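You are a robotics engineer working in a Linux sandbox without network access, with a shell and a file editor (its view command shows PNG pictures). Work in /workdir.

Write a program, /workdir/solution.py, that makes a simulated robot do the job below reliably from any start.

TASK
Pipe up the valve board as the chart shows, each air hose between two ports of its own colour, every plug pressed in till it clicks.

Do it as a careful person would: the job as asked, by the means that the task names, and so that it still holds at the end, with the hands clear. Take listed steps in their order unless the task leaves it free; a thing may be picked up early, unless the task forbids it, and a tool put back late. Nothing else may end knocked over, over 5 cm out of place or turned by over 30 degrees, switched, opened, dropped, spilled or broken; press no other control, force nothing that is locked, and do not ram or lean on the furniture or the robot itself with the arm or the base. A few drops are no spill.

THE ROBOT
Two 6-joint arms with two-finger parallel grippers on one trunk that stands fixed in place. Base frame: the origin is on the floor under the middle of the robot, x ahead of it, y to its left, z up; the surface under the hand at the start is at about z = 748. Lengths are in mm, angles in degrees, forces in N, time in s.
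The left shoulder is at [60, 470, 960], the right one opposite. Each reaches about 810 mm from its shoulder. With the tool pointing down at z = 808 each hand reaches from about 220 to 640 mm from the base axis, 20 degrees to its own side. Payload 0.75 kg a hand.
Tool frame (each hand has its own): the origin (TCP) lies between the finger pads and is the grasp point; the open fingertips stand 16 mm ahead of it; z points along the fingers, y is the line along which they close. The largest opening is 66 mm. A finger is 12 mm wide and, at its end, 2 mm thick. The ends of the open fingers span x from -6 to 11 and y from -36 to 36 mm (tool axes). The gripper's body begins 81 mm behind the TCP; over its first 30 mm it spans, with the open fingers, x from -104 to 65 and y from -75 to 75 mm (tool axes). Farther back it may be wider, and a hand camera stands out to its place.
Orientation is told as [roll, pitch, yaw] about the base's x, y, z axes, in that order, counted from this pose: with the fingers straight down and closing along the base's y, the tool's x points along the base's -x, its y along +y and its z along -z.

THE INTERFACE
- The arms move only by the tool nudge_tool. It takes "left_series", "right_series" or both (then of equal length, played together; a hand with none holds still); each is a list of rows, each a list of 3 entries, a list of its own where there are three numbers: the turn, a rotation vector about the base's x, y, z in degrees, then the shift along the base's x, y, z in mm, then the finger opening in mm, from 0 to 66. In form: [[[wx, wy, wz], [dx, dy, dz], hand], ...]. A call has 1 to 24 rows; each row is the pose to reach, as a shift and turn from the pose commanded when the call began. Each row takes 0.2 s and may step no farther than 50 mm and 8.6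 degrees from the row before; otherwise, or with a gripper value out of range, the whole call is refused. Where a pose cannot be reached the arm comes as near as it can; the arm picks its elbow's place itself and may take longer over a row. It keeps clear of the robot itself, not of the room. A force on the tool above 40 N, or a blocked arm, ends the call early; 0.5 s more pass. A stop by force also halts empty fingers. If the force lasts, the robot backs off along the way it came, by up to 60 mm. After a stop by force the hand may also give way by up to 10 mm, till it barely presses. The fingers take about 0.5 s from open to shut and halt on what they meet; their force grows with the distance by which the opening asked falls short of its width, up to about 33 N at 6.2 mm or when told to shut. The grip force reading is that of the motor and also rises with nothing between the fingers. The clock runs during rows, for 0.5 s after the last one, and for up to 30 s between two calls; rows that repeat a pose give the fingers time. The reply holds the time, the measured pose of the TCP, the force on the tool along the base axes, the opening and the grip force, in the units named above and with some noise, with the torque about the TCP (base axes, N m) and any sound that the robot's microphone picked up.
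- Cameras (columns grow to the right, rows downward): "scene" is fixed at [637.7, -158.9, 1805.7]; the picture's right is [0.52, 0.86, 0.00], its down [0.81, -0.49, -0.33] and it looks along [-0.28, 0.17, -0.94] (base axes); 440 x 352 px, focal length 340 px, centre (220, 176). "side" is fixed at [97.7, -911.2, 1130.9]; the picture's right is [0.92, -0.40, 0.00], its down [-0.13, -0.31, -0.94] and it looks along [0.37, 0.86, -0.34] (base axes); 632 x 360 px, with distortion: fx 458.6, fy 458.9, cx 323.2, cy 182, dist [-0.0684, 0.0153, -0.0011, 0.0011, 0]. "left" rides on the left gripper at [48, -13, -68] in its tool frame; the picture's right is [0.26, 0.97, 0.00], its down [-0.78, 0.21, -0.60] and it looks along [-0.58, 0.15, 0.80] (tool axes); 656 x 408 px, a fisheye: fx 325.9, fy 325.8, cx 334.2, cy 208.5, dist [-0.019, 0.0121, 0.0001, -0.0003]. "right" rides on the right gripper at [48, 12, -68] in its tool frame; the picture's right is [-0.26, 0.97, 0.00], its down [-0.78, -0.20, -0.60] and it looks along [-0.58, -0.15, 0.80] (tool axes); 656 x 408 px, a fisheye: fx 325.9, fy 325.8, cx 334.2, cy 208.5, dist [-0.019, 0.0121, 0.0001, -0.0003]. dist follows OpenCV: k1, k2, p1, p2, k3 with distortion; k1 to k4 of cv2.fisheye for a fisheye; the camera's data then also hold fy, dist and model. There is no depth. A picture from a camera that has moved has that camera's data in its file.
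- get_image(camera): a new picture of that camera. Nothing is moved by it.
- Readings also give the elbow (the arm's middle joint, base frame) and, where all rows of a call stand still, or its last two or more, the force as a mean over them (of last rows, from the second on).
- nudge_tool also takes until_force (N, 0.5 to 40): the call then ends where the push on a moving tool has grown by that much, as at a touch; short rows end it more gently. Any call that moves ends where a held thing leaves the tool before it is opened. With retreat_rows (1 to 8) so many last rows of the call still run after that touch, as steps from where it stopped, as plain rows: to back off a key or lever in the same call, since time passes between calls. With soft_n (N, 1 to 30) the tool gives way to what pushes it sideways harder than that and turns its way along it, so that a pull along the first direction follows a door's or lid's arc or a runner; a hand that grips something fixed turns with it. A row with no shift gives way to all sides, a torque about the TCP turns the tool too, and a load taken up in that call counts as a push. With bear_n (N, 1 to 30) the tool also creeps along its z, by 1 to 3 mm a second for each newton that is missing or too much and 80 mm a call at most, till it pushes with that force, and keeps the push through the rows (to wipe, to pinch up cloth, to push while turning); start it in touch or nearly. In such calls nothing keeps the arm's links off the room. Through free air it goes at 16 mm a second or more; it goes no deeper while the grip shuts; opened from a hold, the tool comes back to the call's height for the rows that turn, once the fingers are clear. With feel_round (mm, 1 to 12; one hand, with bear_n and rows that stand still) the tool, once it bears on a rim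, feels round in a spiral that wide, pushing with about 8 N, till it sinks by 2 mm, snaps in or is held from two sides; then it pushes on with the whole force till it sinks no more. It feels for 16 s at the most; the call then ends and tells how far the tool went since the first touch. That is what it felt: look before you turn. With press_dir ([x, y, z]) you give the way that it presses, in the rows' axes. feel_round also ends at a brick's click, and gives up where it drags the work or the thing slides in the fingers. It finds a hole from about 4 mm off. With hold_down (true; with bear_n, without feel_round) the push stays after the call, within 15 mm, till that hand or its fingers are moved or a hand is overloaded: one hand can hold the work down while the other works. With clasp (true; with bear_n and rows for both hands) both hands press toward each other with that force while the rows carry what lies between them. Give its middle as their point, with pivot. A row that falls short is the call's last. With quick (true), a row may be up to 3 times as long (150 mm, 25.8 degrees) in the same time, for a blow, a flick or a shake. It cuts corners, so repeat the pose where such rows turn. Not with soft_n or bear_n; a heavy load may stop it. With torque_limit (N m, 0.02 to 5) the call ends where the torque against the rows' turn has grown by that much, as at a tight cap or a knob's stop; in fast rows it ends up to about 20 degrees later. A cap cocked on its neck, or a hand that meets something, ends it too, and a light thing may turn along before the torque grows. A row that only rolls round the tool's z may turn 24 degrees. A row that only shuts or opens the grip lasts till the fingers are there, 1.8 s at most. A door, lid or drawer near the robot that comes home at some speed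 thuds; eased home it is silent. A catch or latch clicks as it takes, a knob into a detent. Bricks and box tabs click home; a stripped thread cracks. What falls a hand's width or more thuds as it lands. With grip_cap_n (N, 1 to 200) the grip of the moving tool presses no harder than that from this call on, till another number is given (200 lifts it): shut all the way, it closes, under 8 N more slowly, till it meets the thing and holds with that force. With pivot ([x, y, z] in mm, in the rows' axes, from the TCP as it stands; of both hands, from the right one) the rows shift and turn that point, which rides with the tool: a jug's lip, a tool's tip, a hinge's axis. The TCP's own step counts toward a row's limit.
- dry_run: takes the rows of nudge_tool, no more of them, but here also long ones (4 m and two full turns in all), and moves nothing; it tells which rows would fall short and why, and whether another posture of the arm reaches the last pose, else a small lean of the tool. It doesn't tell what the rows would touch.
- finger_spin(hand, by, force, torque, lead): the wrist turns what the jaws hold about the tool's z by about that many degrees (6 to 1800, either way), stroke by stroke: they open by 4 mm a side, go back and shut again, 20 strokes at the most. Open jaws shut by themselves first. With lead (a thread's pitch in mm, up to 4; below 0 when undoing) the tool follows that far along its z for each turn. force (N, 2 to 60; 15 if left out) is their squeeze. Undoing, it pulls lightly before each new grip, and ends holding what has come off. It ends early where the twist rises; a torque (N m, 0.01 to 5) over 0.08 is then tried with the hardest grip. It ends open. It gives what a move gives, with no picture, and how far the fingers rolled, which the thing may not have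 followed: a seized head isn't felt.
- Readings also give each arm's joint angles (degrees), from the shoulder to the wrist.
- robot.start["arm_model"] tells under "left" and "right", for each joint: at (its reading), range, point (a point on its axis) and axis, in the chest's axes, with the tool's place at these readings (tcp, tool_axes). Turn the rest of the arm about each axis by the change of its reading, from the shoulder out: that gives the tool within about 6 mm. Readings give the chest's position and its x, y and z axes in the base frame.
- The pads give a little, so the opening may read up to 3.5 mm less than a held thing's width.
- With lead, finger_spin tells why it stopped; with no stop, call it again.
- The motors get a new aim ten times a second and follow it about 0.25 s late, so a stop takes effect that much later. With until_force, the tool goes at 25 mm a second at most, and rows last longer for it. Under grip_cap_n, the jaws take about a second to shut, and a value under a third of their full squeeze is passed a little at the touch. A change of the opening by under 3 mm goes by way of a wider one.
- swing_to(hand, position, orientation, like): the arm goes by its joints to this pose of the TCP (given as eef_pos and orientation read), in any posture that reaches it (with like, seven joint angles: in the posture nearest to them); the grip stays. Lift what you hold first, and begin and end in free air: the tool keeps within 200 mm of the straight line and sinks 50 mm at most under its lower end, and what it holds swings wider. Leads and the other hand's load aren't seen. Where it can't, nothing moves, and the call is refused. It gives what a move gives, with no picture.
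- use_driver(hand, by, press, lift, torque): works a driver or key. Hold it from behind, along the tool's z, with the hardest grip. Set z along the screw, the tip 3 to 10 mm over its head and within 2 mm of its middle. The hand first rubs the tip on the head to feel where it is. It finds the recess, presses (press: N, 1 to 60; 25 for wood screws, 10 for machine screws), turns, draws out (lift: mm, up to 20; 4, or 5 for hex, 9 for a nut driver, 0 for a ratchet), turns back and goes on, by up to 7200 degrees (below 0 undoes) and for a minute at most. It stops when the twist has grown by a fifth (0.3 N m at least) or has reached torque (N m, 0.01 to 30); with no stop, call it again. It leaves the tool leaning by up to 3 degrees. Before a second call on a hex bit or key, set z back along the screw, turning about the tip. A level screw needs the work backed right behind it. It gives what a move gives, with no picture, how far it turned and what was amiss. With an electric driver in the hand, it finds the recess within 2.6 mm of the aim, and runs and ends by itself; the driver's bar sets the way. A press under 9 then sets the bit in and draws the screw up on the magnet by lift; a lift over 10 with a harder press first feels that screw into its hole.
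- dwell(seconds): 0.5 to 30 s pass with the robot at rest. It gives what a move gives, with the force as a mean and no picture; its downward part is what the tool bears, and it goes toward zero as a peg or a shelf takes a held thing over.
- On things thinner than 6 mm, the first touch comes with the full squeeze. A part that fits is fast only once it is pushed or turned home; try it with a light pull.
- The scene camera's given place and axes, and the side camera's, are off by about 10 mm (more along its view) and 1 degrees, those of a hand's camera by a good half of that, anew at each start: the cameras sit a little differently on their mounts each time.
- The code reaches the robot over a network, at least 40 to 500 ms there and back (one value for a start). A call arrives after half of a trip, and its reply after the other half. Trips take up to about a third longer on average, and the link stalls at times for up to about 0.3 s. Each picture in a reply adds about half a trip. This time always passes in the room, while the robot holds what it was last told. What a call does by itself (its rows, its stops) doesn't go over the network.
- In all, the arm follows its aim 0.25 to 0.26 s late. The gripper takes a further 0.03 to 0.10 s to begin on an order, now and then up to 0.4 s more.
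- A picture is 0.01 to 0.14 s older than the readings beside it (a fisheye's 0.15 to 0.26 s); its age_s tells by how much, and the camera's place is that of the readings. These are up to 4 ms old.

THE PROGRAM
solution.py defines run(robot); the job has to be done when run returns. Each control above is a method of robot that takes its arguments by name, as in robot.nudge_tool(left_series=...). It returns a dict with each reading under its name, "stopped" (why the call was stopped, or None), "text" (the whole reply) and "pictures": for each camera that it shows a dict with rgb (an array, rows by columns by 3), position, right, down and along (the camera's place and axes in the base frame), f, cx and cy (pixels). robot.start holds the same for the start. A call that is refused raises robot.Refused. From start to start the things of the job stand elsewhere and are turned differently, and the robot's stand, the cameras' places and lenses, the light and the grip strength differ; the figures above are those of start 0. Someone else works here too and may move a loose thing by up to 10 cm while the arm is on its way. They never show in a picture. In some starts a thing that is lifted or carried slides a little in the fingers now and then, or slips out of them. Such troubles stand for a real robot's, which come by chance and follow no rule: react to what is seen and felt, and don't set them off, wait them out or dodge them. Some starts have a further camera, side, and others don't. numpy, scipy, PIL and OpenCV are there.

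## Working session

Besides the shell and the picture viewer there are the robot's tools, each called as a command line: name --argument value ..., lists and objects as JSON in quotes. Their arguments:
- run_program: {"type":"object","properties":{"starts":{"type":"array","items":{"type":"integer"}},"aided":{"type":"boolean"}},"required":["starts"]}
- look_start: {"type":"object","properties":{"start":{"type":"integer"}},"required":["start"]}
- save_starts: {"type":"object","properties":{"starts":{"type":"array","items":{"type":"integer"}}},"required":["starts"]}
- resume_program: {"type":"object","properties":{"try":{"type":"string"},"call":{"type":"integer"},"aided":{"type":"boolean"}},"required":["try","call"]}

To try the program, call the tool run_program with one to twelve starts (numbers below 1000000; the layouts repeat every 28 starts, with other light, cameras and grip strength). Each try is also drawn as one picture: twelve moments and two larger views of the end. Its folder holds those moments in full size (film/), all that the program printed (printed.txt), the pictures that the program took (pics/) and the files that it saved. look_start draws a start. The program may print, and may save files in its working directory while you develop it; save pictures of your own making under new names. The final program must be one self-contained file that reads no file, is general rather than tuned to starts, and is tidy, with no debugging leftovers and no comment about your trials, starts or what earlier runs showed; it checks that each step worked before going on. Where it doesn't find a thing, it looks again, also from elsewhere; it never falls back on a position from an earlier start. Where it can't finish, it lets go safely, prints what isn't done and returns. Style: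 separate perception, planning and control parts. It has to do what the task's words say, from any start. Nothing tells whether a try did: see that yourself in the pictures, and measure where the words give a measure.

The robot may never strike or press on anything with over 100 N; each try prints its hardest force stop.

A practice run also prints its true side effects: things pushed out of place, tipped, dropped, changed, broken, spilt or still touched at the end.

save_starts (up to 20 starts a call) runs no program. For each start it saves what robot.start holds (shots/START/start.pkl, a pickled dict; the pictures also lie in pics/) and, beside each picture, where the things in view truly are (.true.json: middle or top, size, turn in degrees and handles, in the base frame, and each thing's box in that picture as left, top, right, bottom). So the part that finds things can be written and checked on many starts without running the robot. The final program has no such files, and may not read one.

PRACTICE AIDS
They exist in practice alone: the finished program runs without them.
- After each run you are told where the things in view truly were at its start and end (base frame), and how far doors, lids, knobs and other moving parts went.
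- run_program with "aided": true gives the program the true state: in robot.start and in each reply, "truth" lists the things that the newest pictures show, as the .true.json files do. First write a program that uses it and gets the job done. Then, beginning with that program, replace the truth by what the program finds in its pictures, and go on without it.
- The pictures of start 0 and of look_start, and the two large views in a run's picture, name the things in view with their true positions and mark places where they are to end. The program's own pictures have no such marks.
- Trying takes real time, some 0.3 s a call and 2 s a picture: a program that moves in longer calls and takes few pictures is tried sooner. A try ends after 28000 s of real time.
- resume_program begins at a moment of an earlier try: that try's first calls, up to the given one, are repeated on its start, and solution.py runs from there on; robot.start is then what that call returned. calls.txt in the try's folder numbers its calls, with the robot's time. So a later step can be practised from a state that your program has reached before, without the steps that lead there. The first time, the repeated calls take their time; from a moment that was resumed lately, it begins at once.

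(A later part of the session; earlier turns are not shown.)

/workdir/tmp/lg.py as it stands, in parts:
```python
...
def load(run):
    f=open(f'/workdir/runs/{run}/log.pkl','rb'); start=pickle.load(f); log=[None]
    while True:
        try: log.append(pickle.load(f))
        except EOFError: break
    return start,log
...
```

```bash
cd /workdir; sed -n 1,60p src/b_board.py; sed -n '/^class Calibration/,$p' src/b_board.py; ls runs | tail -30; cat tmp/S tmp/L
```

```text
# ======================================================================================
# Perception: the board, and the arms' calibration on it
# ======================================================================================

# The ports' mouths in the board's own axes, from the middle port of the valve block.
PORTS = {
    "P": (0, 132, "red"), "1A": (0, 88, "blue"), "1B": (0, 44, "yellow"), "2A": (0, 0, "blue"),
    "2B": (0, -44, "yellow"), "3A": (0, -88, "blue"), "3B": (0, -132, "yellow"),
    "DOOR A": (-115, 143, "blue"), "DOOR B": (-115, 67, "yellow"),
    "CLAMP A": (-115, -37, "blue"), "CLAMP B": (-115, -113, "yellow"),
    "REGULATOR": (-198, 105.2, "red"), "SHUTTLE A": (-198, 3, "blue"), "SHUTTLE B": (-198, -73, "yellow"),
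}
PORT_PLACE = {name: np.array([x, y, 0.0]) for name, (x, y, _) in PORTS.items()}
PORT_COLOUR = {name: colour for name, (_, _, colour) in PORTS.items()}
COLOURS = ("red", "blue", "yellow")
CAP_PROFILE = ((0, 6.6), (-1.1, 7.45), (-2.8, 7.6), (-4.4, 6.4))  # height and radius of a port's cap
BORE_RADIUS = 4.0
PORT_HEIGHT = 55.0  # over the table
ROUGH_TABLE_Z = 740.0


def tints(rgb):
    """How much of each hose colour every pixel holds."""
    r, g, b = np.moveaxis(rgb.astype(np.float32), -1, 0)
    return {"red": r - np.maximum(g, b),
            "yellow": np.minimum(r, 1.15 * g) - b - 2 * np.maximum(0, 0.75 * r - g),
            "blue": b - np.maximum(r, 0.5 * (r + g)) - 2 * np.maximum(0, g - b)}


def colour_maps(camera, colour):
    """A picture's tint in this colour: as it is, and as a share of the brightness."""
    if colour not in camera.cache:
        smooth = cv2.GaussianBlur(camera.rgb.astype(np.float32), (0, 0), 0.6)
        for name, tint in tints(smooth).items():
            camera.cache[name] = tint, np.clip(tint / (smooth.max(axis=2) + 20), 0, 0.45)
    return camera.cache[colour]


def ground_grid(low, high, z, scale):
    """Points of a level plane, so many to the mm; rows run along x and columns along y."""
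    x, y = np.meshgrid(np.arange(low[0], high[0], 1 / scale), np.arange(low[1], high[1], 1 / scale), indexing="ij")
    return np.stack([x, y, np.full_like(x, z)], axis=-1)


def circle(centre, axis, radius, count=32):
    u = unit(np.cross(axis, [0.6, 0.8, 0] if abs(axis[2]) > 0.7 else UP))
    angles = np.arange(count) * 2 * np.pi / count
    return centre + radius * (np.outer(np.cos(angles), u) + np.outer(np.sin(angles), np.cross(axis, u)))


def cap_points(port):
    return np.vstack([circle(port + height * UP, UP, radius) for height, radius in CAP_PROFILE])


def outline(camera, points, count):
    """Evenly spaced points on the outline of a convex body, with their outward normals in the picture."""
    pixels = camera.project(points)
    hull = cv2.convexHull(pixels.astype(np.float32), returnPoints=False).ravel()
class Calibration:
    """A Kalman filter for the board's place, each arm's joint offsets and each hand camera's seat."""

    BOARD_SPREAD = (25, 25, 8, 4)
    # Six joint offsets, the camera's shift and turn, the arm's foot's shift and lean.
    ARM_SPREAD = (0.8, 0.5, 0.6, 2.0, 1.8, 1.8, 4, 4, 9, 0.5, 0.5, 0.5, 1.5, 1.5, 1.0, 0.3, 0.3)
    JITTER = (0.3, 0.3, 0.3, 0.08, 0.08, 0.08)  # of a camera's pose, from one picture to the next

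    def __init__(self, start, kinematics):
        self.kinematics = kinematics
        self.x = np.zeros(38)
        self.cov = np.diag(np.r_[self.BOARD_SPREAD, self.ARM_SPREAD, self.ARM_SPREAD] ** 2)
        self.slots = {"left": np.arange(4, 21), "right": np.arange(21, 38)}
        self.seats = {}
        for side in SIDES:
            camera, (p, R) = Camera(start["pictures"][side]), read_pose(start, side)
            self.seats[side] = R.T @ (camera.p - p), R.T @ camera.R

    def set_board(self, board):
        self.x[:4] = board
        self.cov[:4, :] = self.cov[:, :4] = 0
        self.cov[:4, :4] = np.diag(np.square(self.BOARD_SPREAD))

    @property
    def table_z(self):
        return self.x[2] - PORT_HEIGHT

    def from_board(self, points, x=None):
        x = self.x if x is None else x
        return x[:3] + np.asarray(points, float) @ rot(UP * x[3]).T

    def to_board(self, points):
        return (np.asarray(points, float) - self.x[:3]) @ rot(UP * self.x[3])

    def port(self, name):
        return self.from_board(PORT_PLACE[name])

    def _foot(self, side, x):
        error, shoulder = x[self.slots[side][12:]], self.kinematics[side].pivots[1]
        lean = rot([error[3], error[4], 0])
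        return shoulder + error[:3] - lean @ shoulder, lean

    def tool(self, side, q, x=None):
        """The tool's true place and axes at these joint readings."""
        x = self.x if x is None else x
        p, R = self.kinematics[side].pose(q + x[self.slots[side][:6]])
        shift, lean = self._foot(side, x)
        return shift + lean @ p, lean @ R

    def readings_for(self, side, p, R, near=None):
        """The joint readings at which the tool truly has this pose: all there are, or the one near some."""
        shift, lean = self._foot(side, self.x)
        kinematics, offsets = self.kinematics[side], self.x[self.slots[side][:6]]
        p, R = lean.T @ (p - shift), lean.T @ R
        if near is not None:
            return kinematics.refine(near + offsets, p, R) - offsets
        return [q - offsets for q in kinematics.solutions(p, R, margin=0) if kinematics.allows(q - offsets, 4)]

    def seat(self, side, x=None):
        """A hand camera's true place and axes in its tool's frame."""
        error = (self.x if x is None else x)[self.slots[side][6:12]]
        p, R = self.seats[side]
        return p + R @ error[:3], R @ rot(error[3:])

    def view(self, side, picture, q):
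        """A hand camera's picture, placed where it truly was taken; q is about the arm's reading then."""
        camera, (p, R) = Camera(picture), self.seats[side]
        axes = camera.R @ R.T
        camera.side, camera.q = side, self.kinematics[side].refine(q, camera.p - axes @ p, axes, rounds=2, trust=0.5)
        return self.place(camera)

    def place(self, camera, x=None, jitter=np.zeros(6)):
        p, R = self.tool(camera.side, camera.q, x)
        seat_p, seat_R = self.seat(camera.side, x)
        camera = camera.placed(p + R @ seat_p + jitter[:3], rot(jitter[3:]) @ R @ seat_R)
        axes = camera.R @ seat_R.T
        camera.tool = camera.p - axes @ seat_p, axes
        return camera

    def _predict(self, camera, names, x):
        """The ports' pixels, and how they vary with the filter's state and with the picture's jitter."""
        places = np.array([PORT_PLACE[name] for name in names])

        def pixels(state, jitter=np.zeros(6)):
            return self.place(camera, state, jitter).project(self.from_board(places, state))

        centre, by_state = pixels(x), np.zeros((len(names), 2, len(x)))
        for i in np.r_[0:4, self.slots[camera.side]]:
            by_state[..., i] = (pixels(x + 1e-3 * np.eye(len(x))[i]) - centre) / 1e-3
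        by_jitter = np.stack([(pixels(x, 1e-2 * j) - centre) / 1e-2 for j in np.diag(self.JITTER)], axis=-1)
        return centre, by_state, by_jitter

    def _match(self, camera, names):
        """The ports whose caps are seen in places that one correction explains, with their pixels."""
        camera = self.place(camera)
        names = [n for n in names if unit(self.port(n) - camera.p) @ camera.R[:, 2] > 0.3]
        if not names:
            return {}
        centre, by_state, by_jitter = self._predict(camera, names, self.x)
        spread = np.concatenate([by_state @ np.linalg.cholesky(self.cov), 2 * by_jitter], axis=-1)
        found = [(k, score, pixel) for k, name in enumerate(names) for score, pixel in cap_candidates(
            camera, self.port(name), PORT_COLOUR[name], min(70, 4 + 2.5 * np.linalg.norm(spread[k], 2)))]
        if not found:
            return {}
        index, score, pixel = map(np.array, zip(*found))
        tolerance = np.array([1.5 + 400 / np.linalg.norm(self.port(names[k]) - camera.p) for k in index])
        spread, miss = spread[index] / tolerance[:, None, None], (pixel - centre[index]) / tolerance[:, None]
        best_support, best = 0.0, []
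        seeds = [[i] for i in range(len(index))]
        seeds += [[i, j] for i, j in itertools.combinations(range(len(index)), 2) if index[i] != index[j]]
        for members in seeds:
            for gate in (3, 1.5, 1):
                rows = 2 * spread[members].reshape(-1, spread.shape[-1])
                change = rows.T @ np.linalg.solve(rows @ rows.T + np.eye(len(rows)), 2 * miss[members].ravel())
                error = np.linalg.norm(spread @ change - miss, axis=1)
                members = [i for i in np.nonzero(error < gate)[0] if error[i] == error[index == index[i]].min()]
                if not members:
                    break
            support = np.sum(np.minimum(score[members] / 0.3, 1) * (1 - 0.5 * error[members] ** 2)) - 0.05 * change @ change
            if support > best_support:
                best_support, best = support, members
        return {names[index[i]]: pixel[i] for i in best}

    def _correct(self, camera, seen):
        """The state and covariance that follow from these ports' pixels, and the picture's own jitter."""
        names, pixels = list(seen), np.array(list(seen.values()))
        distance = np.linalg.norm(np.array([self.port(name) for name in names]) - camera.p, axis=1)
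        variance = np.repeat(0.3 ** 2 + (45 / distance) ** 2, 2)
        x, doubt = self.x, np.ones(len(variance))
        for _ in range(3):
            centre, by_state, by_jitter = self._predict(camera, names, x)
            H, G = by_state.reshape(-1, len(x)), by_jitter.reshape(-1, 6)
            innovation = (pixels - centre).ravel() + H @ (x - self.x)
            inverse = np.linalg.inv(H @ self.cov @ H.T + G @ G.T + np.diag(variance * doubt))
            x = self.x + self.cov @ H.T @ inverse @ innovation
            doubt = 1 + (variance * doubt * (inverse @ innovation)) ** 2 / variance / 2
        cov = self.cov - self.cov @ H.T @ inverse @ H @ self.cov
        return x, (cov + cov.T) / 2, G.T @ inverse @ innovation * self.JITTER

    def learn(self, camera, names):
        """Updates the filter on these open ports; returns the picture placed anew, with the ports that it showed."""
        seen = self._match(camera, names)
        if seen:
            x, _, jitter = self._correct(camera, seen)
            seen = {name: measure_cap(self.place(camera, x, jitter), self.from_board(PORT_PLACE[name], x),
                                      PORT_COLOUR[name], pixel) for name, pixel in seen.items()}
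            seen = {name: pixel for name, pixel in seen.items() if pixel is not None}
        unsure = np.sqrt(np.diag(self.cov)[self.slots[camera.side][:6]]).max() > 1.2
        jitter = np.zeros(6)
        if len(seen) >= (4 if unsure else 1):
            self.x, self.cov, jitter = self._correct(camera, seen)
        else:
            seen = {}
        camera = self.place(camera, self.x, jitter)
        camera.ports = list(seen)
        return camera
006_start3
006_start5
006_start8
007_start0
007_start10
007_start13
007_start2
007_start20
007_start5
008_start2
009_start0
009_start2
009_start3
009_start4
009_start5
009_start7
010_start0
010_start12
010_start14
010_start2
010_start4
010_start7
011_start0
011_start2
011_start20
011_start25
011_start3
011_start4
011_start5
011_start7
#!/bin/bash
# S run-prefix : summary of each run
for d in /workdir/runs/$1*; do echo "== $(basename $d)"; grep -E 'LINK|TROUBLE|DONE|END|Error|thud|limit|left the tool|SEAT' $d/log.txt | sed -E "s/\(np.float.*//; s/ +/ /g; s/[][']//g; s/; the commanded.*//; s/\(the readings.*//; s/^([0-9]+) [0-9]+s/\1/; s/TROUBLE/!!/; s/SEAT (.)[a-z]+ ([^-0-9]*[0-9]?[A-Z]+|P|REGULATOR) (-?[0-9]+).*/\1:\2@\3/; s/LINK \(([^,]*),[^)]*\) \((.)[a-z]*, (.)[a-z]*\) (.)[a-z]* (-?[0-9]+)[^ ]* (-?[0-9]+).*/\n  \1 \2\3 from \4(\5,\6)/; s/stopped in row [0-9]+ //; s/the force on the tool passed its limit at/F/" | grep -v 'TEXT.*hand)' | tr '\n' '|' | sed 's/|  /\n /g; s/|/ | /g'; echo; done
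#!/bin/bash
# L run from to [exclude]
awk -v a=${2:-0} -v b=${3:-99999} '{ if (match($0,/^\[[0-9]+ /)) n=substr($0,2,RLENGTH-2)+0; if (n>=a && n<=b) print }' /workdir/runs/$1/log.txt | grep -v " ports [0-9]\|^  File\|^    \|Traceback\|^$\|${4:-zzzz}" | sed 's/  */ /g; s/np.float64//g; s/\[ /[/g; s/ \]/]/g' | cut -c1-${W:-170}
```

```bash
cd /workdir; tmp/S 011 | cut -c1-420
```

```text
== 011_start0
51 
 2A rl from l(569,218) | 79 r:2A@90 | 103 l:DOOR A@-80 | 220 !! the plug didnt click into DOOR A | 222 l:DOOR A@-80 | 252 
 2B rl from l(509,196) | 281 r:2B@80 | 302 l:DOOR B@-10 | 333 
 3A rl from l(390,229) | 363 r:3A@90 | 391 l:CLAMP A@-20 | 421 LINK (3B, CLAMP B) (right, left) right  335.07 -331.33 747.68  | 451 r:3B@90 | 472 l:CLAMP B@-40 | 510 LINK (1B, SHUTTLE B) (left, right) right  548.87 -321.05 747.61  | 542 l:1B@-90 | 581 r:SHUTTLE B@10 | 610 !! the plug didnt click into SHUTTLE B | 612 r:SHUTTLE B@10 | 640 !! the plug didnt click into SHUTTLE B | 642 r:SHUTTLE B@10 | 651 !! the plug did
== 011_start2
51 LINK (2B, DOOR B) (right, left) right  520.02 -241.34 747.72  | 82 r:2B@80 | 102 l:DOOR B@-10 | 134 
 2A rl from l(370,288) | 166 r:2A@90 | 185 !! (right hand): F 40 N  | 187 r:2A@80 | 188 !! something holds the right arm back | 190 r:2A@80 | 191 !! something holds the right arm back | 193 r:2A@80 | 202 !! the plug didnt click into 2A | 205 !! something holds the right arm back | 209 !! something holds the right arm back | 212 !! something holds the right arm back | 215 !! something holds the right arm back | 217 DO
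== 011_start20
51 
 2A rl from l(347,227) | 80 r:2A@80 | 101 l:DOOR A@-80 | 132 
 2B rl from l(454,167) | 161 r:2B@90 | 190 l:DOOR B@-10 | 207 !! the plug didnt click into DOOR B | 209 l:DOOR B@-10 | 251 LINK (3B, CLAMP B) (right, left) right  588.57 -288.75 747.65  | 309 r:3B@90 | 332 l:CLAMP B@-40 | 349 !! the plug didnt click into CLAMP B | 351 l:CLAMP B@-40 | 380 LINK (3A, CLAMP A) (right, left) right  405.46 -300.55 746.19  | 431 r:3A@90 | 550 !! the plug didnt click into 3A | 552 r:3A@90 | 
== 011_start25
50 
 2A rl from l(567,160) | 101 r:2A@90 | 128 l:DOOR A@-80 | 158 
 2B rl from l(472,171) | 211 r:2B@90 | 238 l:DOOR B@-10 | 269 
 3A rl from l(438,189) | 302 r:3A@90 | 323 l:CLAMP A@-50 | 325 !! (left hand): F 40 N  | 327 l:CLAMP A@-50 | 328 !! something holds the left arm back | 330 l:CLAMP A@-50 | 331 !! something holds the left arm back | 333 l:CLAMP A@-50 | 334 !! something holds the left arm back | 336 l:CLAMP A@-50 | 337 !! something holds the left arm back | 339 l:CLAMP A@-50 | 340 !! something holds the left arm back | 342 l:CLAMP A@-5
== 011_start3
53 
 2A rl from l(365,220) | 74 !! the blue hose doesnt hang free | 95 r:2A@90 | 95 !! there is no clear way | 97 r:2A@90 | 97 !! there is no clear way | 99 r:2A@90 | 99 !! there is no clear way | 101 !! there is no clear way | 103 !! there is no clear way | 105 !! there is no clear way | 107 !! there is no clear way | 109 DONE 0 | 109 END cpu 37 | 
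== 011_start4
50 LINK (2A, DOOR A) (right, left) right  451.45 -310.37 748.48  | 79 r:2A@80 | 94 !! the plug didnt click into 2A | 96 r:2A@80 | 123 !! (right hand): F 40 N  | 125 r:2A@80 | 134 !! the plug didnt click into 2A | 136 r:2A@80 | 145 !! the plug didnt click into 2A | 149 !! something holds the right arm back | 153 !! something holds the right arm back | 157 !! something holds the right arm back | 161 !! something holds 
== 011_start5
53 LINK (2A, DOOR A) (right, left) right  456.43 -280.54 747.61  | 81 r:2A@80 | 101 l:DOOR A@-80 | 131 
 2B rl from l(517,248) | 245 r:2B@80 | 272 l:DOOR B@-10 | 317 
 3A rl from l(394,265) | 347 r:3A@90 | 374 l:CLAMP A@-10 | 405 LINK (3B, CLAMP B) (right, left) right  518.31 -259.98 744.44  | 435 r:3B@90 | 456 l:CLAMP B@-10 | 487 LINK (1B, SHUTTLE B) (left, right) right  301.75 -262. 746.24  | 517 l:1B@-90 | 545 r:SHUTTLE B@10 | 588 
 P lr from l(312,272) | 616 l:P@-90 | 636 r:REGULATOR@40 | 665 !! the plug didnt click into REGULATOR | 667 r:REGULATOR@30 | 723 !! (right hand): F 40 N  | 725 r:REGULATOR@80 | 735 !! the plug didnt click into REGULATOR | 737 !! the right hand cant reach REGULATOR | 739 !! the right hand cant reach REGULATOR | 741 !! the right hand cant reach REGULATOR | 743 !! the right hand cant reach REGULATOR | 745 !! the right h
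== 011_start7
53 
 2A rl from l(560,234) | 81 r:2A@80 | 109 l:DOOR A@-90 | 161 
 2B rl from l(465,224) | 191 r:2B@80 | 217 l:DOOR B@-10 | 248 
 3A rl from l(407,212) | 278 r:3A@90 | 298 l:CLAMP A@-10 | 319 !! (left hand): F 40 N  | 321 l:CLAMP A@-20 | 322 !! something holds the left arm back | 324 l:CLAMP A@-20 | 325 !! something holds the left arm back | 327 l:CLAMP A@-20 | 336 !! the plug didnt click into CLAMP A | 338 l:CLAMP A@-10 | 339 !! something holds the left arm back | 341 l:CLAMP A@-10 | 350 !! the plug didnt click into CLAMP A | 352 l:CLAMP A@-1
```

```bash
cd /workdir; python3 tmp/ins.py 011 | cut -c1-200 | head -70; grep -l feel_round old/* runs/*/solution.py runs/*/calls.txt 2>/dev/null | head; ls runs/011_start0 | head -20
```

```text
== 011_start0
  84 right 2A         az  90 hold  2.0 -0.9 10.7 52   0 s0.32 w12.1 np 5 tries  1 (-1.0, 0.0) d4,7 5/6 snap@17#5
 108 left DOOR A      az -80 hold -0.0 -0.5 11.9 55   2 s0.25 w11.0 np11 tries 19 ( 1.2,-3.8) d4,7 0/0 FAIL
 227 left DOOR A      az -80 hold  0.1 -0.6 11.9 55   0 s0.27 w10.9 np11 tries  1 (-1.0, 0.0) d4,7 3/6 snap@14#2
 286 right 2B         az  80 hold  4.1 -0.3 12.3 57  -2 s0.38 w10.9 np 5 tries  1 (-1.0, 0.0) d4,7 3/6 snap@14#2
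 308 left DOOR B      az -10 hold  0.5 -0.1 10.9 55  -0 s0.38 w12.5 np 7 tries  1 (-1.0, 0.0) d4,7 4/6 snap@14#2
 368 right 3A         az  90 hold  4.2 -0.3  7.3 52  -1 s0.35 w11.7 np 4 tries  2 (-3.2, 0.0) d4,7 3/5 snap@17#3
 397 left CLAMP A     az -20 hold  2.3 -0.1 11.6 55   1 s0.38 w12.5 np 6 tries  1 (-1.0, 0.0) d4,7 4/6 snap@14#2
 456 right 3B         az  90 hold  0.4 -0.7 11.5 55  -1 s0.36 w12.4 np 3 tries  1 (-1.0, 0.0) d4,7 2/5 snap@14#2
 478 left CLAMP B     az -40 hold  2.4 -0.5  9.9 54  -1 s0.47 w11.2 np 1 tries  2 (-3.2, 0.0) d4,7 2/5 snap@17#4
 547 left 1B          az -90 hold  4.1 -0.2  7.9 55  -1 s0.54 w12.4 np 1 tries  4 (-2.1,-1.9) d4,7 3/6 snap@14#2
 587 right SHUTTLE B  az  10 hold  2.4 -0.5 12.1 55  -5 s0.09 w11.0 np 4 tries  1 (-1.0, 0.0) d4,7 7/8 FAIL
== 011_start2
  87 right 2B         az  80 hold -0.5  1.1 10.3 55  -1 s0.41 w12.6 np 8 tries  1 (-1.0, 0.0) d4,7 3/6 snap@11#1
 108 left DOOR B      az -10 hold  4.7 -0.4  9.1 53   1 s0.35 w11.7 np 8 tries  1 (-1.0, 0.0) d4,7 4/6 snap@17#3
 171 right 2A         az  90 hold  3.4  5.6  8.2 53  14 s0.12 w12.3 np 4 tries  1 (-1.0, 0.0) d4,7 1/10 FAIL
== 011_start20
  85 right 2A         az  80 hold  3.0 -0.7  8.0 58   2 s0.19 w11.4 np 6 tries  1 (-1.0, 0.0) d4,7 4/7 snap@14#2
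 106 left DOOR A      az -80 hold -0.7 -0.1 11.3 55  -0 s0.11 w13.0 np10 tries  1 (-1.0, 0.0) d4,7 3/5 snap@17#3
 166 right 2B         az  90 hold  5.5 -0.7  8.3 52   1 s0.47 w12.4 np 6 tries  2 (-3.2, 0.0) d4,7 3/6 snap@17#4
 196 left DOOR B      az -10 hold  0.3  0.1 11.7 55  -1 s0.48 w12.6 np 6 tries  1 (-1.0, 0.0) d4,7 3/6 snap@14#2
 214 left DOOR B      az -10 hold -0.2  0.3 12.8 55  -1 s0.47 w12.7 np 6 tries  2 (-3.2, 0.0) d4,7 4/6 snap@21#8
 314 right 3B         az  90 hold  3.5 -1.0  8.7 54   0 s0.46 w12.3 np 6 tries  1 (-1.0, 0.0) d4,7 3/6 snap@17#4
 338 left CLAMP B     az -40 hold  3.4  0.1  9.5 53  -2 s0.52 w12.6 np 2 tries  1 (-1.0, 0.0) d4,7 4/7 snap@14#2
 356 left CLAMP B     az -40 hold  2.8  0.5 10.1 53  -2 s0.42 w11.8 np 2 tries  1 (-1.0, 0.0) d4,7 4/6 snap@14#2
 436 right 3A         az  90 hold  3.1 -0.7  8.2 54   1 s0.02 w12.6 np 3 tries 19 ( 1.2,-3.8) d4,7 0/0 FAIL
 829 right 3A         az  90 hold  4.5  0.2  5.2 52  -2 s0.00 w11.1 np 4 tries  4 (-2.1,-1.9) d4,7 2/5 snap@17#4
 871 left CLAMP A     az -20 hold  4.3 -0.0  9.3 53   0 s0.51 w12.4 np 4 tries  1 (-1.0, 0.0) d4,7 3/6 snap@14#2
 931 left 1B          az -80 hold  1.2 -0.2 10.1 55   1 s0.23 w11.2 np 1 tries 19 ( 1.2,-3.8) d4,7 0/0 FAIL
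== 011_start25
 106 right 2A         az  90 hold  4.1  0.2  9.8 52   3 s0.41 w11.7 np 6 tries  2 (-3.2, 0.0) d4,7 4/6 snap@14#2
 133 left DOOR A      az -80 hold  4.1 -0.1  8.1 53  -2 s0.45 w12.3 np 9 tries  1 (-1.0, 0.0) d4,7 3/6 snap@14#2
 216 right 2B         az  90 hold  5.0  0.5  8.0 53   0 s0.30 w12.4 np 5 tries  2 (-3.2, 0.0) d4,7 2/5 snap@14#2
 244 left DOOR B      az -10 hold  4.9  0.3  6.1 56  -3 s0.30 w10.8 np 7 tries  1 (-1.0, 0.0) d4,7 3/5 snap@14#2
 307 right 3A         az  90 hold  3.7  0.3  9.2 53  -0 s0.26 w11.8 np 5 tries  1 (-1.0, 0.0) d4,7 3/6 snap@14#2
== 011_start3
== 011_start4
  84 right 2A         az  80 hold  0.8  0.2 11.1 54  -1 s0.31 w12.8 np 6 tries  1 (-1.0, 0.0) d4,7 3/7 snap@11#1
== 011_start5
  86 right 2A         az  80 hold  0.6  0.2  9.8 55  -0 s0.37 w12.5 np 7 tries  1 (-1.0, 0.0) d4,7 5/7 snap@11#1
 106 left DOOR A      az -80 hold  1.4  0.1 10.5 54  -0 s0.37 w11.7 np 8 tries  1 (-1.0, 0.0) d4,7 2/5 snap@17#3
 250 right 2B         az  80 hold  4.3  0.3  3.8 54   3 s0.60 w12.6 np 5 tries  2 (-3.2, 0.0) d4,7 4/7 snap@14#2
 278 left DOOR B      az -10 hold  2.7  0.5 11.6 56  -1 s0.38 w11.0 np 7 tries  3 (-2.1, 1.9) d4,7 3/5 snap@17#5
 352 right 3A         az  90 hold  3.8  0.4  8.9 54   0 s0.43 w12.3 np 3 tries  2 (-3.2, 0.0) d4,7 3/6 snap@14#2
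 380 left CLAMP A     az -10 hold  0.1  0.1 11.7 56  -0 s0.40 w12.7 np 5 tries  1 (-1.0, 0.0) d4,7 3/7 snap@14#2
 440 right 3B         az  90 hold  0.8  0.1 10.3 56  -2 s0.41 w12.7 np 3 tries  1 (-1.0, 0.0) d4,7 2/6 snap@14#2
 462 left CLAMP B     az -10 hold  2.7  0.5 11.9 56  -2 s0.49 w12.3 np 4 tries  1 (-1.0, 0.0) d4,7 3/6 snap@14#2
 522 left 1B          az -90 hold  3.0  0.0  9.4 53  -1 s0.46 w12.6 np 2 tries  2 (-3.2, 0.0) d4,7 2/5 snap@17#3
 551 right SHUTTLE B  az  10 hold  0.7  0.2 10.4 55   0 s0.44 w12.4 np 3 tries  3 (-2.1, 1.9) d4,7 1/4 snap@14#2
 621 left P           az -90 hold  0.5 -0.0 10.8 54  -1 s0.32 w13.0 np 3 tries  1 (-1.0, 0.0) d4,7 3/7 snap@11#1
 642 right REGULATOR  az  40 hold  4.5 -0.3 11.1 52  -3 s0.39 w11.3 np 1 tries  1 (-1.0, 0.0) d4,7 10/11 FAIL
== 011_start7
  86 right 2A         az  80 hold  3.4 -0.7  9.5 55   2 s0.32 w12.3 np 6 tries  2 (-3.2, 0.0) d4,7 2/5 snap@17#4
 114 left DOOR A      az -90 hold -1.7  0.4 14.3 56  -1 s0.36 w12.7 np10 tries  5 ( 1.2, 0.0) d4,7 5/7 snap@11#1
 196 right 2B         az  80 hold  3.5 -0.4 10.2 56   2 s0.59 w12.6 np 4 tries  2 (-3.2, 0.0) d4,7 4/7 snap@14#2
 223 left DOOR B      az -10 hold -0.5 -3.4 12.0 56   1 s0.04 w12.3 np 7 tries  1 (-1.0, 0.0) d4,7 2/4 snap@17#3
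 283 right 3A         az  90 hold  4.3 -0.6  7.7 55  -0 s0.18 w12.1 np 3 tries  1 (-1.0, 0.0) d4,7 5/7 snap@11#1
 304 left CLAMP A     az -10 hold -2.8 -0.1 17.0 56   1 s0.36 w10.8 np 5 tries  2 (-3.2, 0.0) d4,7 11/11 FAIL
runs/005_start0/solution.py
calls.txt
film
film.png
log.pkl
log.txt
pics
printed.txt
solution.py
state
```

```bash
cd /workdir; for d in runs/011*; do tail -1 $d/log.txt; done; W=170 tmp/L 011_start5 131 246 'lying\|reach miss\|choice' | cut -c1-150 | head -50
```

```text
[697 1024s] END cpu 85
[217 382s] END cpu 50
[1047 1480s] END cpu 102
[348 534s] END cpu 67
[109 240s] END cpu 37
[163 294s] END cpu 36
[747 1064s] END cpu 107
[366 567s] END cpu 58
[131 236s] LINK ('2B', 'DOOR B') ('right', 'left') left [517.95 248.01 745.42] ((3.687686393347617), array([0.01, -0.07, -1.]), 55.0)
[133 243s] sight [516.5 248.84 745.32] [-0.07 -1. 0.07] moved [-1.45 0.83 -0.1] score 0.72 truth ([2.1, -2.9, 0.0], 90)
[135 246s] at plug [0.07 -0.27 12.58] F [-11.8 2.8 6.5] [-11.9 4.3 5.5]
[136 248s] closed 12.8 27.0
[137 248s] hold [-1.04 0.71 14.35] [54.21 0.29] tip [21.67 0.79 30.73] score 0.43 w 12.8
[146 265s] hanging [432.19 131.33 1043.48] [-0.3 -0.07 -0.95] score 0.75 rel [92.56 1.88 -173.73] truth ([4.5, 2.3, 1.1], 13)
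[150 268s] sight [433.12 134.3 1042.68] [-0.27 -0.04 -0.96] moved [0.44 2.21 -0.8] score 0.71 truth ([2.3, -3.0, 1.0], 13)
[151 268s] sight [432.4 132.54 1043.09] [-0.25 -0.02 -0.97] moved [-0.71 -1.77 0.41] score 0.73 truth ([2.8, -1.4, 0.6], 13)
[153 271s] sight [432.35 132.37 1042.43] [-0.26 -0.01 -0.97] moved [-0.05 -0.17 -0.66] score 0.70 truth ([3.0, -1.3, 0.3], 13)
[153 271s] grasp 63.00881443407013 3.202704703610756 toward 91.62896085929596
[155 273s] sight [433.06 133.03 1042.11] [-0.23 -0.01 -0.97] moved [0.71 0.66 -0.32] score 0.69 truth ([3.1, -0.9, -0.4], 13)
[159 277s] sight [432.82 131.86 1041.11] [-0.26 -0.04 -0.96] moved [-0.24 -1.17 -1.] score 0.75 truth ([3.5, -0.5, 0.6], 13)
[163 280s] sight [432.76 131.16 1040.54] [-0.27 -0.05 -0.96] moved [-0.07 -0.69 -0.56] score 0.67 truth ([3.6, 0.3, 0.1], 13)
[164 282s] closed 11.1 27.0
[165 282s] hold [-9.48 3.1 3.42] [54.64 -6.31] tip [13.31 1.31 19.59] score 0.02 w 11.1
[175 301s] hanging [326.63 -40.91 1053.] [-0.17 -0.33 -0.93] score 0.38 rel [-12.43 88.24 -163.75] truth ([5.9, -9.2, 0.4], 23)
[179 304s] sight [329.27 -43.09 1052.41] [-0.22 -0.3 -0.93] moved [1.84 -1.77 -0.53] score 0.85 truth ([1.7, -3.2, -0.1], 22)
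[180 304s] sight [329.24 -43.07 1052.26] [-0.23 -0.29 -0.93] moved [-0.03 0.02 -0.15] score 0.85 truth ([1.9, -3.3, 0.1], 22)
[180 304s] grasp -1.8121025438838763 2.008985105158911 toward 7.545493511115937
[182 307s] sight [329.44 -43.04 1051.3] [-0.24 -0.35 -0.91] moved [0.2 0.03 -0.96] score 0.77 truth ([1.7, -2.8, -0.1], 22)
[186 311s] sight [329.41 -42.91 1050.21] [-0.3 -0.37 -0.88] moved [-0.03 0.14 -1.09] score 0.59 truth ([2.3, -1.8, 0.7], 22)
[190 314s] sight [331.38 -41.64 1048.06] [-0.27 -0.35 -0.9] moved [1.97 1.26 -2.15] score 0.65 truth ([5.0, -2.2, -1.0], 22)
[191 316s] closed 11.9 26.8
[192 316s] hold [-0.95 0.82 16.25] [52.77 -2.08] tip [21.34 0.21 33.19] score 0.35 w 11.9
[202 336s] hanging [329.81 -42.2 1040.62] [-0.25 -0.31 -0.92] score 0.82 rel [-9.28 87.94 -174.74] truth ([3.4, -3.0, -0.4], 22)
[206 339s] sight [330.68 -42.16 1040.91] [-0.25 -0.29 -0.92] moved [0.88 0.06 0.26] score 0.84 truth ([2.5, -3.2, -0.6], 22)
[207 339s] sight [330.43 -42.05 1040.98] [-0.25 -0.29 -0.92] moved [-0.25 0.12 0.07] score 0.84 truth ([2.8, -3.4, -0.7], 22)
[207 339s] grasp -4.315948668448024 2.0239216134624156 toward 6.034103524160465
[209 342s] sight [330.85 -42.99 1040.53] [-0.25 -0.33 -0.91] moved [0.41 -0.95 -0.45] score 0.80 truth ([2.4, -2.0, -0.3], 22)
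[212 345s] sight [331.37 -42.62 1040.12] [-0.24 -0.35 -0.9] moved [0.53 0.37 -0.41] score 0.67 truth ([1.8, -2.2, 0.0], 22)
[213 347s] closed 11.9 27.0
[214 347s] hold [1.52 0.53 12.47] [54.78 -1.06] tip [24.39 0.23 28.62] score 0.35 w 11.9
[224 369s] hanging [357.33 49.17 1033.88] [0.01 0.16 -0.99] score 0.77 rel [16.51 -79.83 -178.3] truth ([-6.4, -6.6, 3.0], 15)
[228 372s] sight [349.86 46.02 1035.59] [0. 0.1 -1.] moved [-7.79 -3.28 1.74] score 0.75 truth ([1.1, -2.9, 2.4], 14)
[229 372s] sight [349.5 45.81 1036.51] [-0.04 0.07 -1.] moved [-0.36 -0.21 0.92] score 0.75 truth ([2.8, -2.4, 1.5], 15)
[231 374s] sight [351.71 47.61 1036.04] [-0.01 0.09 -1.] moved [2.21 1.8 -0.47] score 0.76 truth ([-0.7, -4.4, 1.9], 15)
[233 376s] sight [350.05 46.86 1036.47] [-0.02 0.08 -1.] moved [-1.66 -0.75 0.43] score 0.77 truth ([1.1, -3.6, 1.5], 15)
[235 378s] sight [350.94 47.51 1037.] [-0.02 0.08 -1.] moved [0.88 0.65 0.53] score 0.79 truth ([1.2, -3.2, 2.0], 15)
[237 380s] sight [351.1 47.65 1036.83] [-0.02 0.08 -1.] moved [0.16 0.14 -0.16] score 0.76 truth ([1.1, -3.4, 2.1], 15)
[237 380s] grasp 10.6558485399283 0.6634609296647617 toward 11.926277774170572
[239 383s] sight [350.32 45.75 1037.69] [0.06 0.18 -0.98] moved [-0.78 -1.9 0.85] score 0.66 truth ([1.2, -2.4, 1.1], 15)
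[242 386s] sight [348. 45.73 1038.22] [0.06 0.21 -0.98] moved [-2.31 -0.01 0.54] score 0.72 truth ([3.4, -2.6, 0.6], 15)
[243 388s] closed 12.6 26.8
[244 388s] hold [3.16 -0.05 5.84] [54.22 2.15] tip [25.87 0.57 22.21] score 0.47 w 12.6
[245 394s] SEAT right 2B [80, 70, 90, 100]
[245 394s] goal right [-1. -47. 89.] az 79 el 36 q [32. 43. 74. 63. 41. -93.]
[245 394s] goal left [-11. 81. 220.] az -85 el 35 q [26. 31. 70. 58. 58. -81.]
```

```bash
cd /workdir; W=170 tmp/L 011_start3 53 96 'lying\|reach miss\|choice' | cut -c1-170 | head -30; ls runs/011_start3/pics | tr '\n' ' ' | sed 's/[0-9]*_[a-z]*.json //g'
```

```text
[53 157s] LINK ('2A', 'DOOR A') ('right', 'left') left [365.46 220.2 747.64] ((2.488722258950248), array([0.03, -0.08, -1.]), 55.0)
[56 166s] sight [365.38 219.62 747.18] [0.22 -0.97 0.09] moved [-0.09 -0.57 -0.47] score 0.82 truth ([-0.3, 0.1, 0.0], 96)
[59 172s] at plug [2.11 -0.78 12.33] F [-5.4 2.3 5.3] [-6.8 4.9 8.2]
[60 174s] closed 12.5 33.0
[61 174s] hold [1.31 0.15 12.18] [54.9 0.14] tip [24.22 0.19 28.28] score 0.48 w 12.5
[74 207s] TROUBLE the blue hose doesn't hang free
[83 223s] hanging [343.23 51.06 1159.58] [-0.28 0.03 -0.96] score 0.60 rel [2.95 -79.02 -52.86] truth ([-0.7, -2.3, 0.1], 16)
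[87 228s] sight [340.7 47.88 1157.88] [-0.35 -0.07 -0.93] moved [0.52 6.27 1.15] score 0.85 truth ([2.5, 1.8, 0.5], 16)
[88 228s] sight [340.28 47.53 1157.91] [-0.36 -0.08 -0.93] moved [-0.42 -0.35 0.03] score 0.85 truth ([2.9, 2.1, 0.5], 16)
[88 228s] grasp 43.48142599020233 4.424141076354706 toward -0.06900992154135427
[90 232s] sight [341.49 48.8 1157.23] [-0.35 -0.07 -0.93] moved [1.21 1.26 -0.68] score 0.68 truth ([1.7, 0.9, 0.2], 16)
[93 237s] sight [342.42 49.33 1156.37] [-0.32 -0.04 -0.95] moved [0.94 0.53 -0.86] score 0.64 truth ([0.5, 0.0, 1.1], 16)
[94 240s] closed 11.9 32.7
[95 240s] hold [2.2 -0.05 11.63] [51.6 2.7] tip [24.14 0.77 29.02] score 0.46 w 11.9
[95 240s] SEAT right 2A [90, 80, 100, 70]
[95 240s] goal right [-0. -8. 92.] az 89 el 38 q [28. 46. 66. 61. 54. -94.]
[95 240s] goal left [0. 125. 220.] az -90 el 35 q [25. 37. 59. 56. 66. -80.]
[95 240s] TROUBLE there is no clear way
000_left.png 000_right.png 000_scene.png 000_side.png 007_right.png 011_right.png 013_right.png 017_right.png 021_right.png 024_right.png 028_left.png 032_left.png 034_left.png 038_left.png 041_left.png 043_left.png 049_left.png 052_left.png 054_left.png 060_right.png 062_right.png 068_right.png 075_left.png 081_left.png 084_scene.png 085_side.png 091_right.png 093_right.png 096_right.png 097_scene.png 098_side.png 106_right.png 107_scene.png 108_side.png 110_right.png 111_right.png 113_right.png 117_right.png 119_right.png 120_scene.png 121_side.png 122_scene.png 123_side.png 124_scene.png 125_side.png 126_scene.png 127_side.png 128_scene.png 129_side.png 130_scene.png 131_side.png 132_scene.png 133_side.png 
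```

```bash
cd /workdir; python3 - <<'E'
import cv2,numpy as np
d='runs/011_start3/pics/'
def L(n): return cv2.imread(d+n)
a=L('062_right.png') ; b=L('068_right.png'); c=L('098_side.png'); e=L('096_right.png')
ims=[cv2.resize(x,(656,408)) for x in (L('054_left.png'),a,c,e)]
cv2.imwrite('tmp/o.png',np.vstack([np.hstack(ims[:2]),np.hstack(ims[2:])]))
E
```

```text
(no output)
```

View /workdir/tmp/o.png

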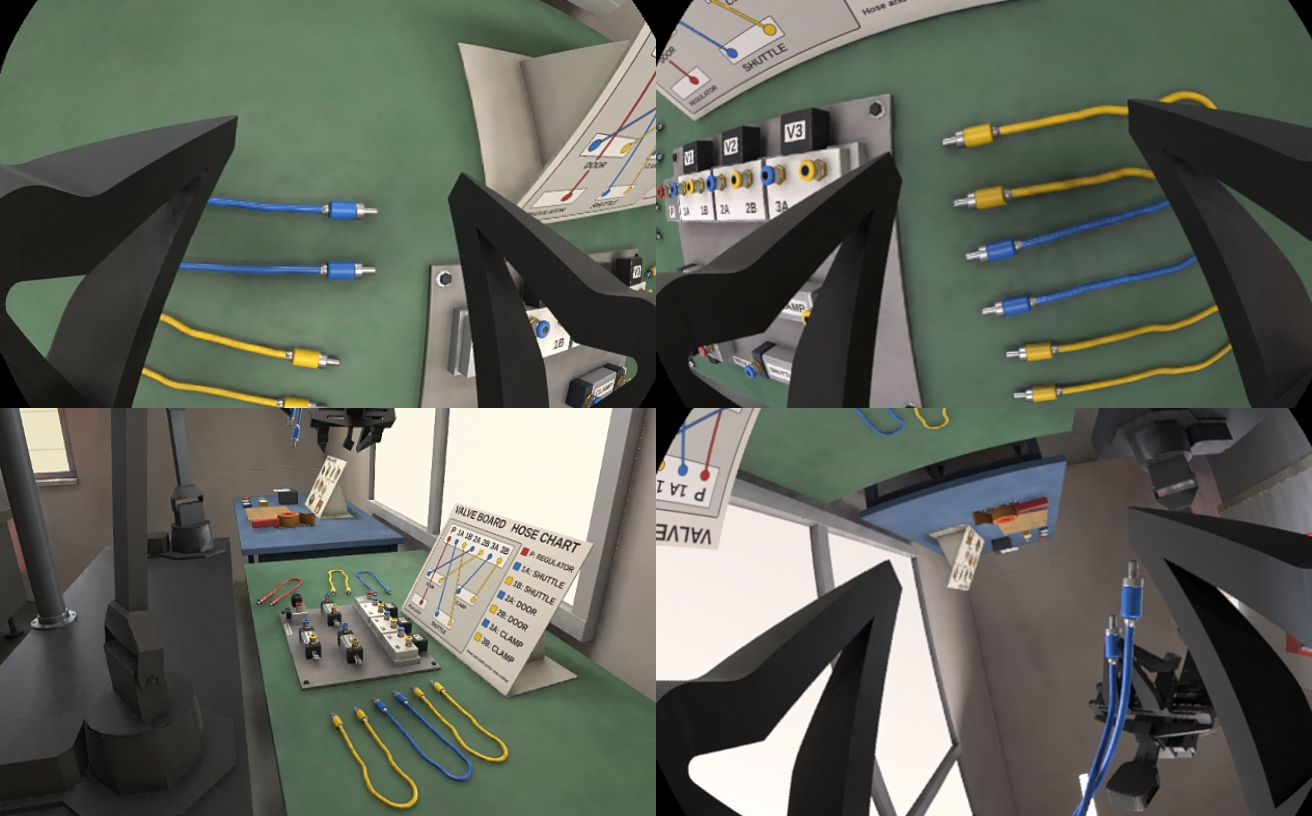

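```bash
cd /workdir; python3 - <<'E'
import cv2,numpy as np
d='runs/011_start3/pics/'
def L(n): return cv2.imread(d+n)
ims=[cv2.resize(x,(656,408)) for x in (L('081_left.png'),L('091_right.png')[::-1,::-1],L('106_right.png')[::-1,::-1],L('107_scene.png'))]
cv2.imwrite('tmp/o.png',np.vstack([np.hstack(ims[:2]),np.hstack(ims[2:])]))
E
```

```text
(no output)
```

View /workdir/tmp/o.png

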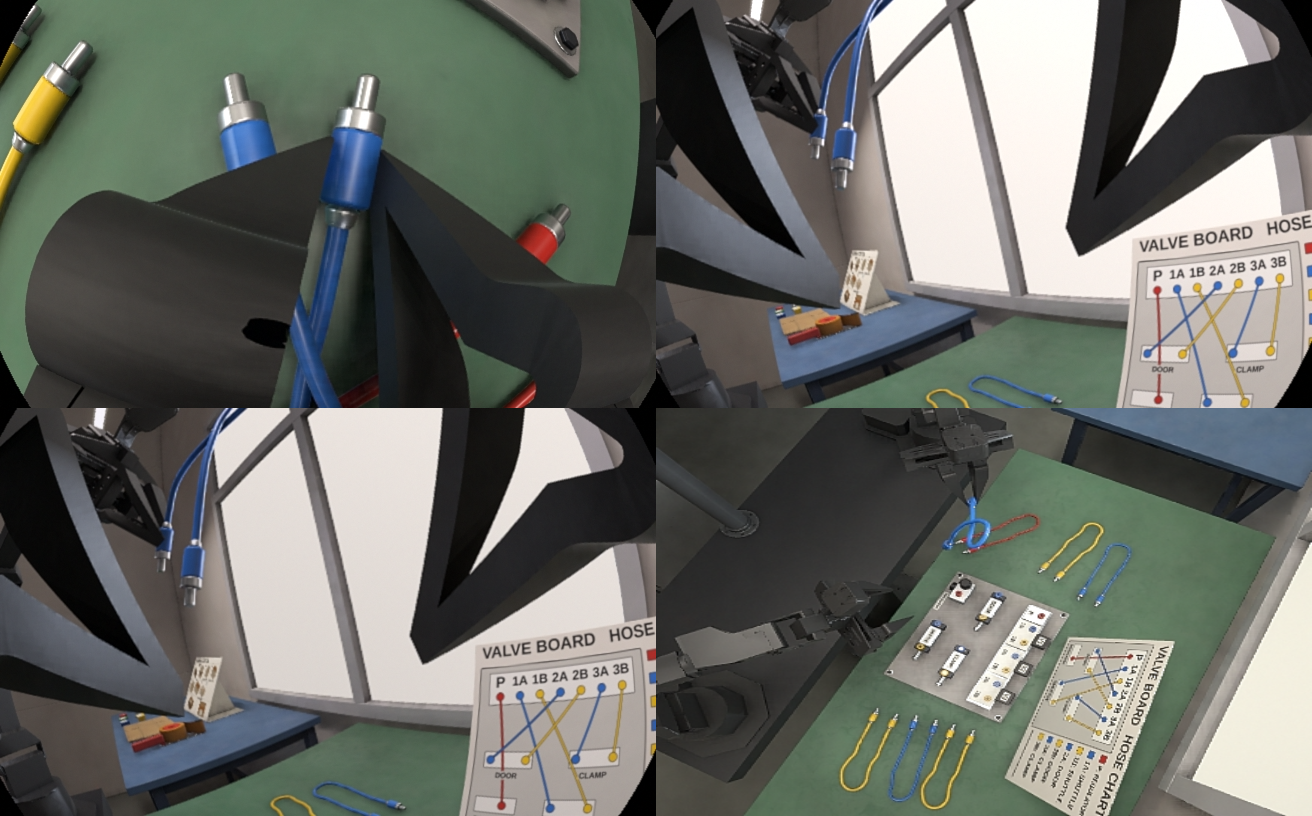

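```bash
cd /workdir; python3 - <<'E'
import cv2,numpy as np,glob,json
rows=[]
for run in ('011_start25','011_start0','011_start7'):
    fs=sorted(glob.glob(f'runs/{run}/pics/*_scene.png'),key=lambda f:int(f.split('/')[-1].split('_')[0]))
    ims=[]
    for f in (fs[0],fs[min(len(fs)-1,12)],fs[-1]):
        c=json.load(open(f[:-3]+'json')); im=cv2.imread(f)
        x,y=np.meshgrid(np.arange(800,150,-1.6),np.arange(600,-60,-1.6),indexing='ij')
        v=np.stack([x,y,0*x+745],-1)-c['position']
        d=v@np.array(c['along']); u=(v@np.array(c['right']))/d*c['f']+c['cx']; w=(v@np.array(c['down']))/d*c['f']+c['cy']
        ims.append(cv2.remap(im,u.astype('f4'),w.astype('f4'),cv2.INTER_CUBIC))
    rows.append(np.hstack(ims))
cv2.imwrite('tmp/o.png',cv2.resize(np.vstack(rows),None,fx=.8,fy=.8,interpolation=cv2.INTER_AREA))
E
```

```text
(no output)
```

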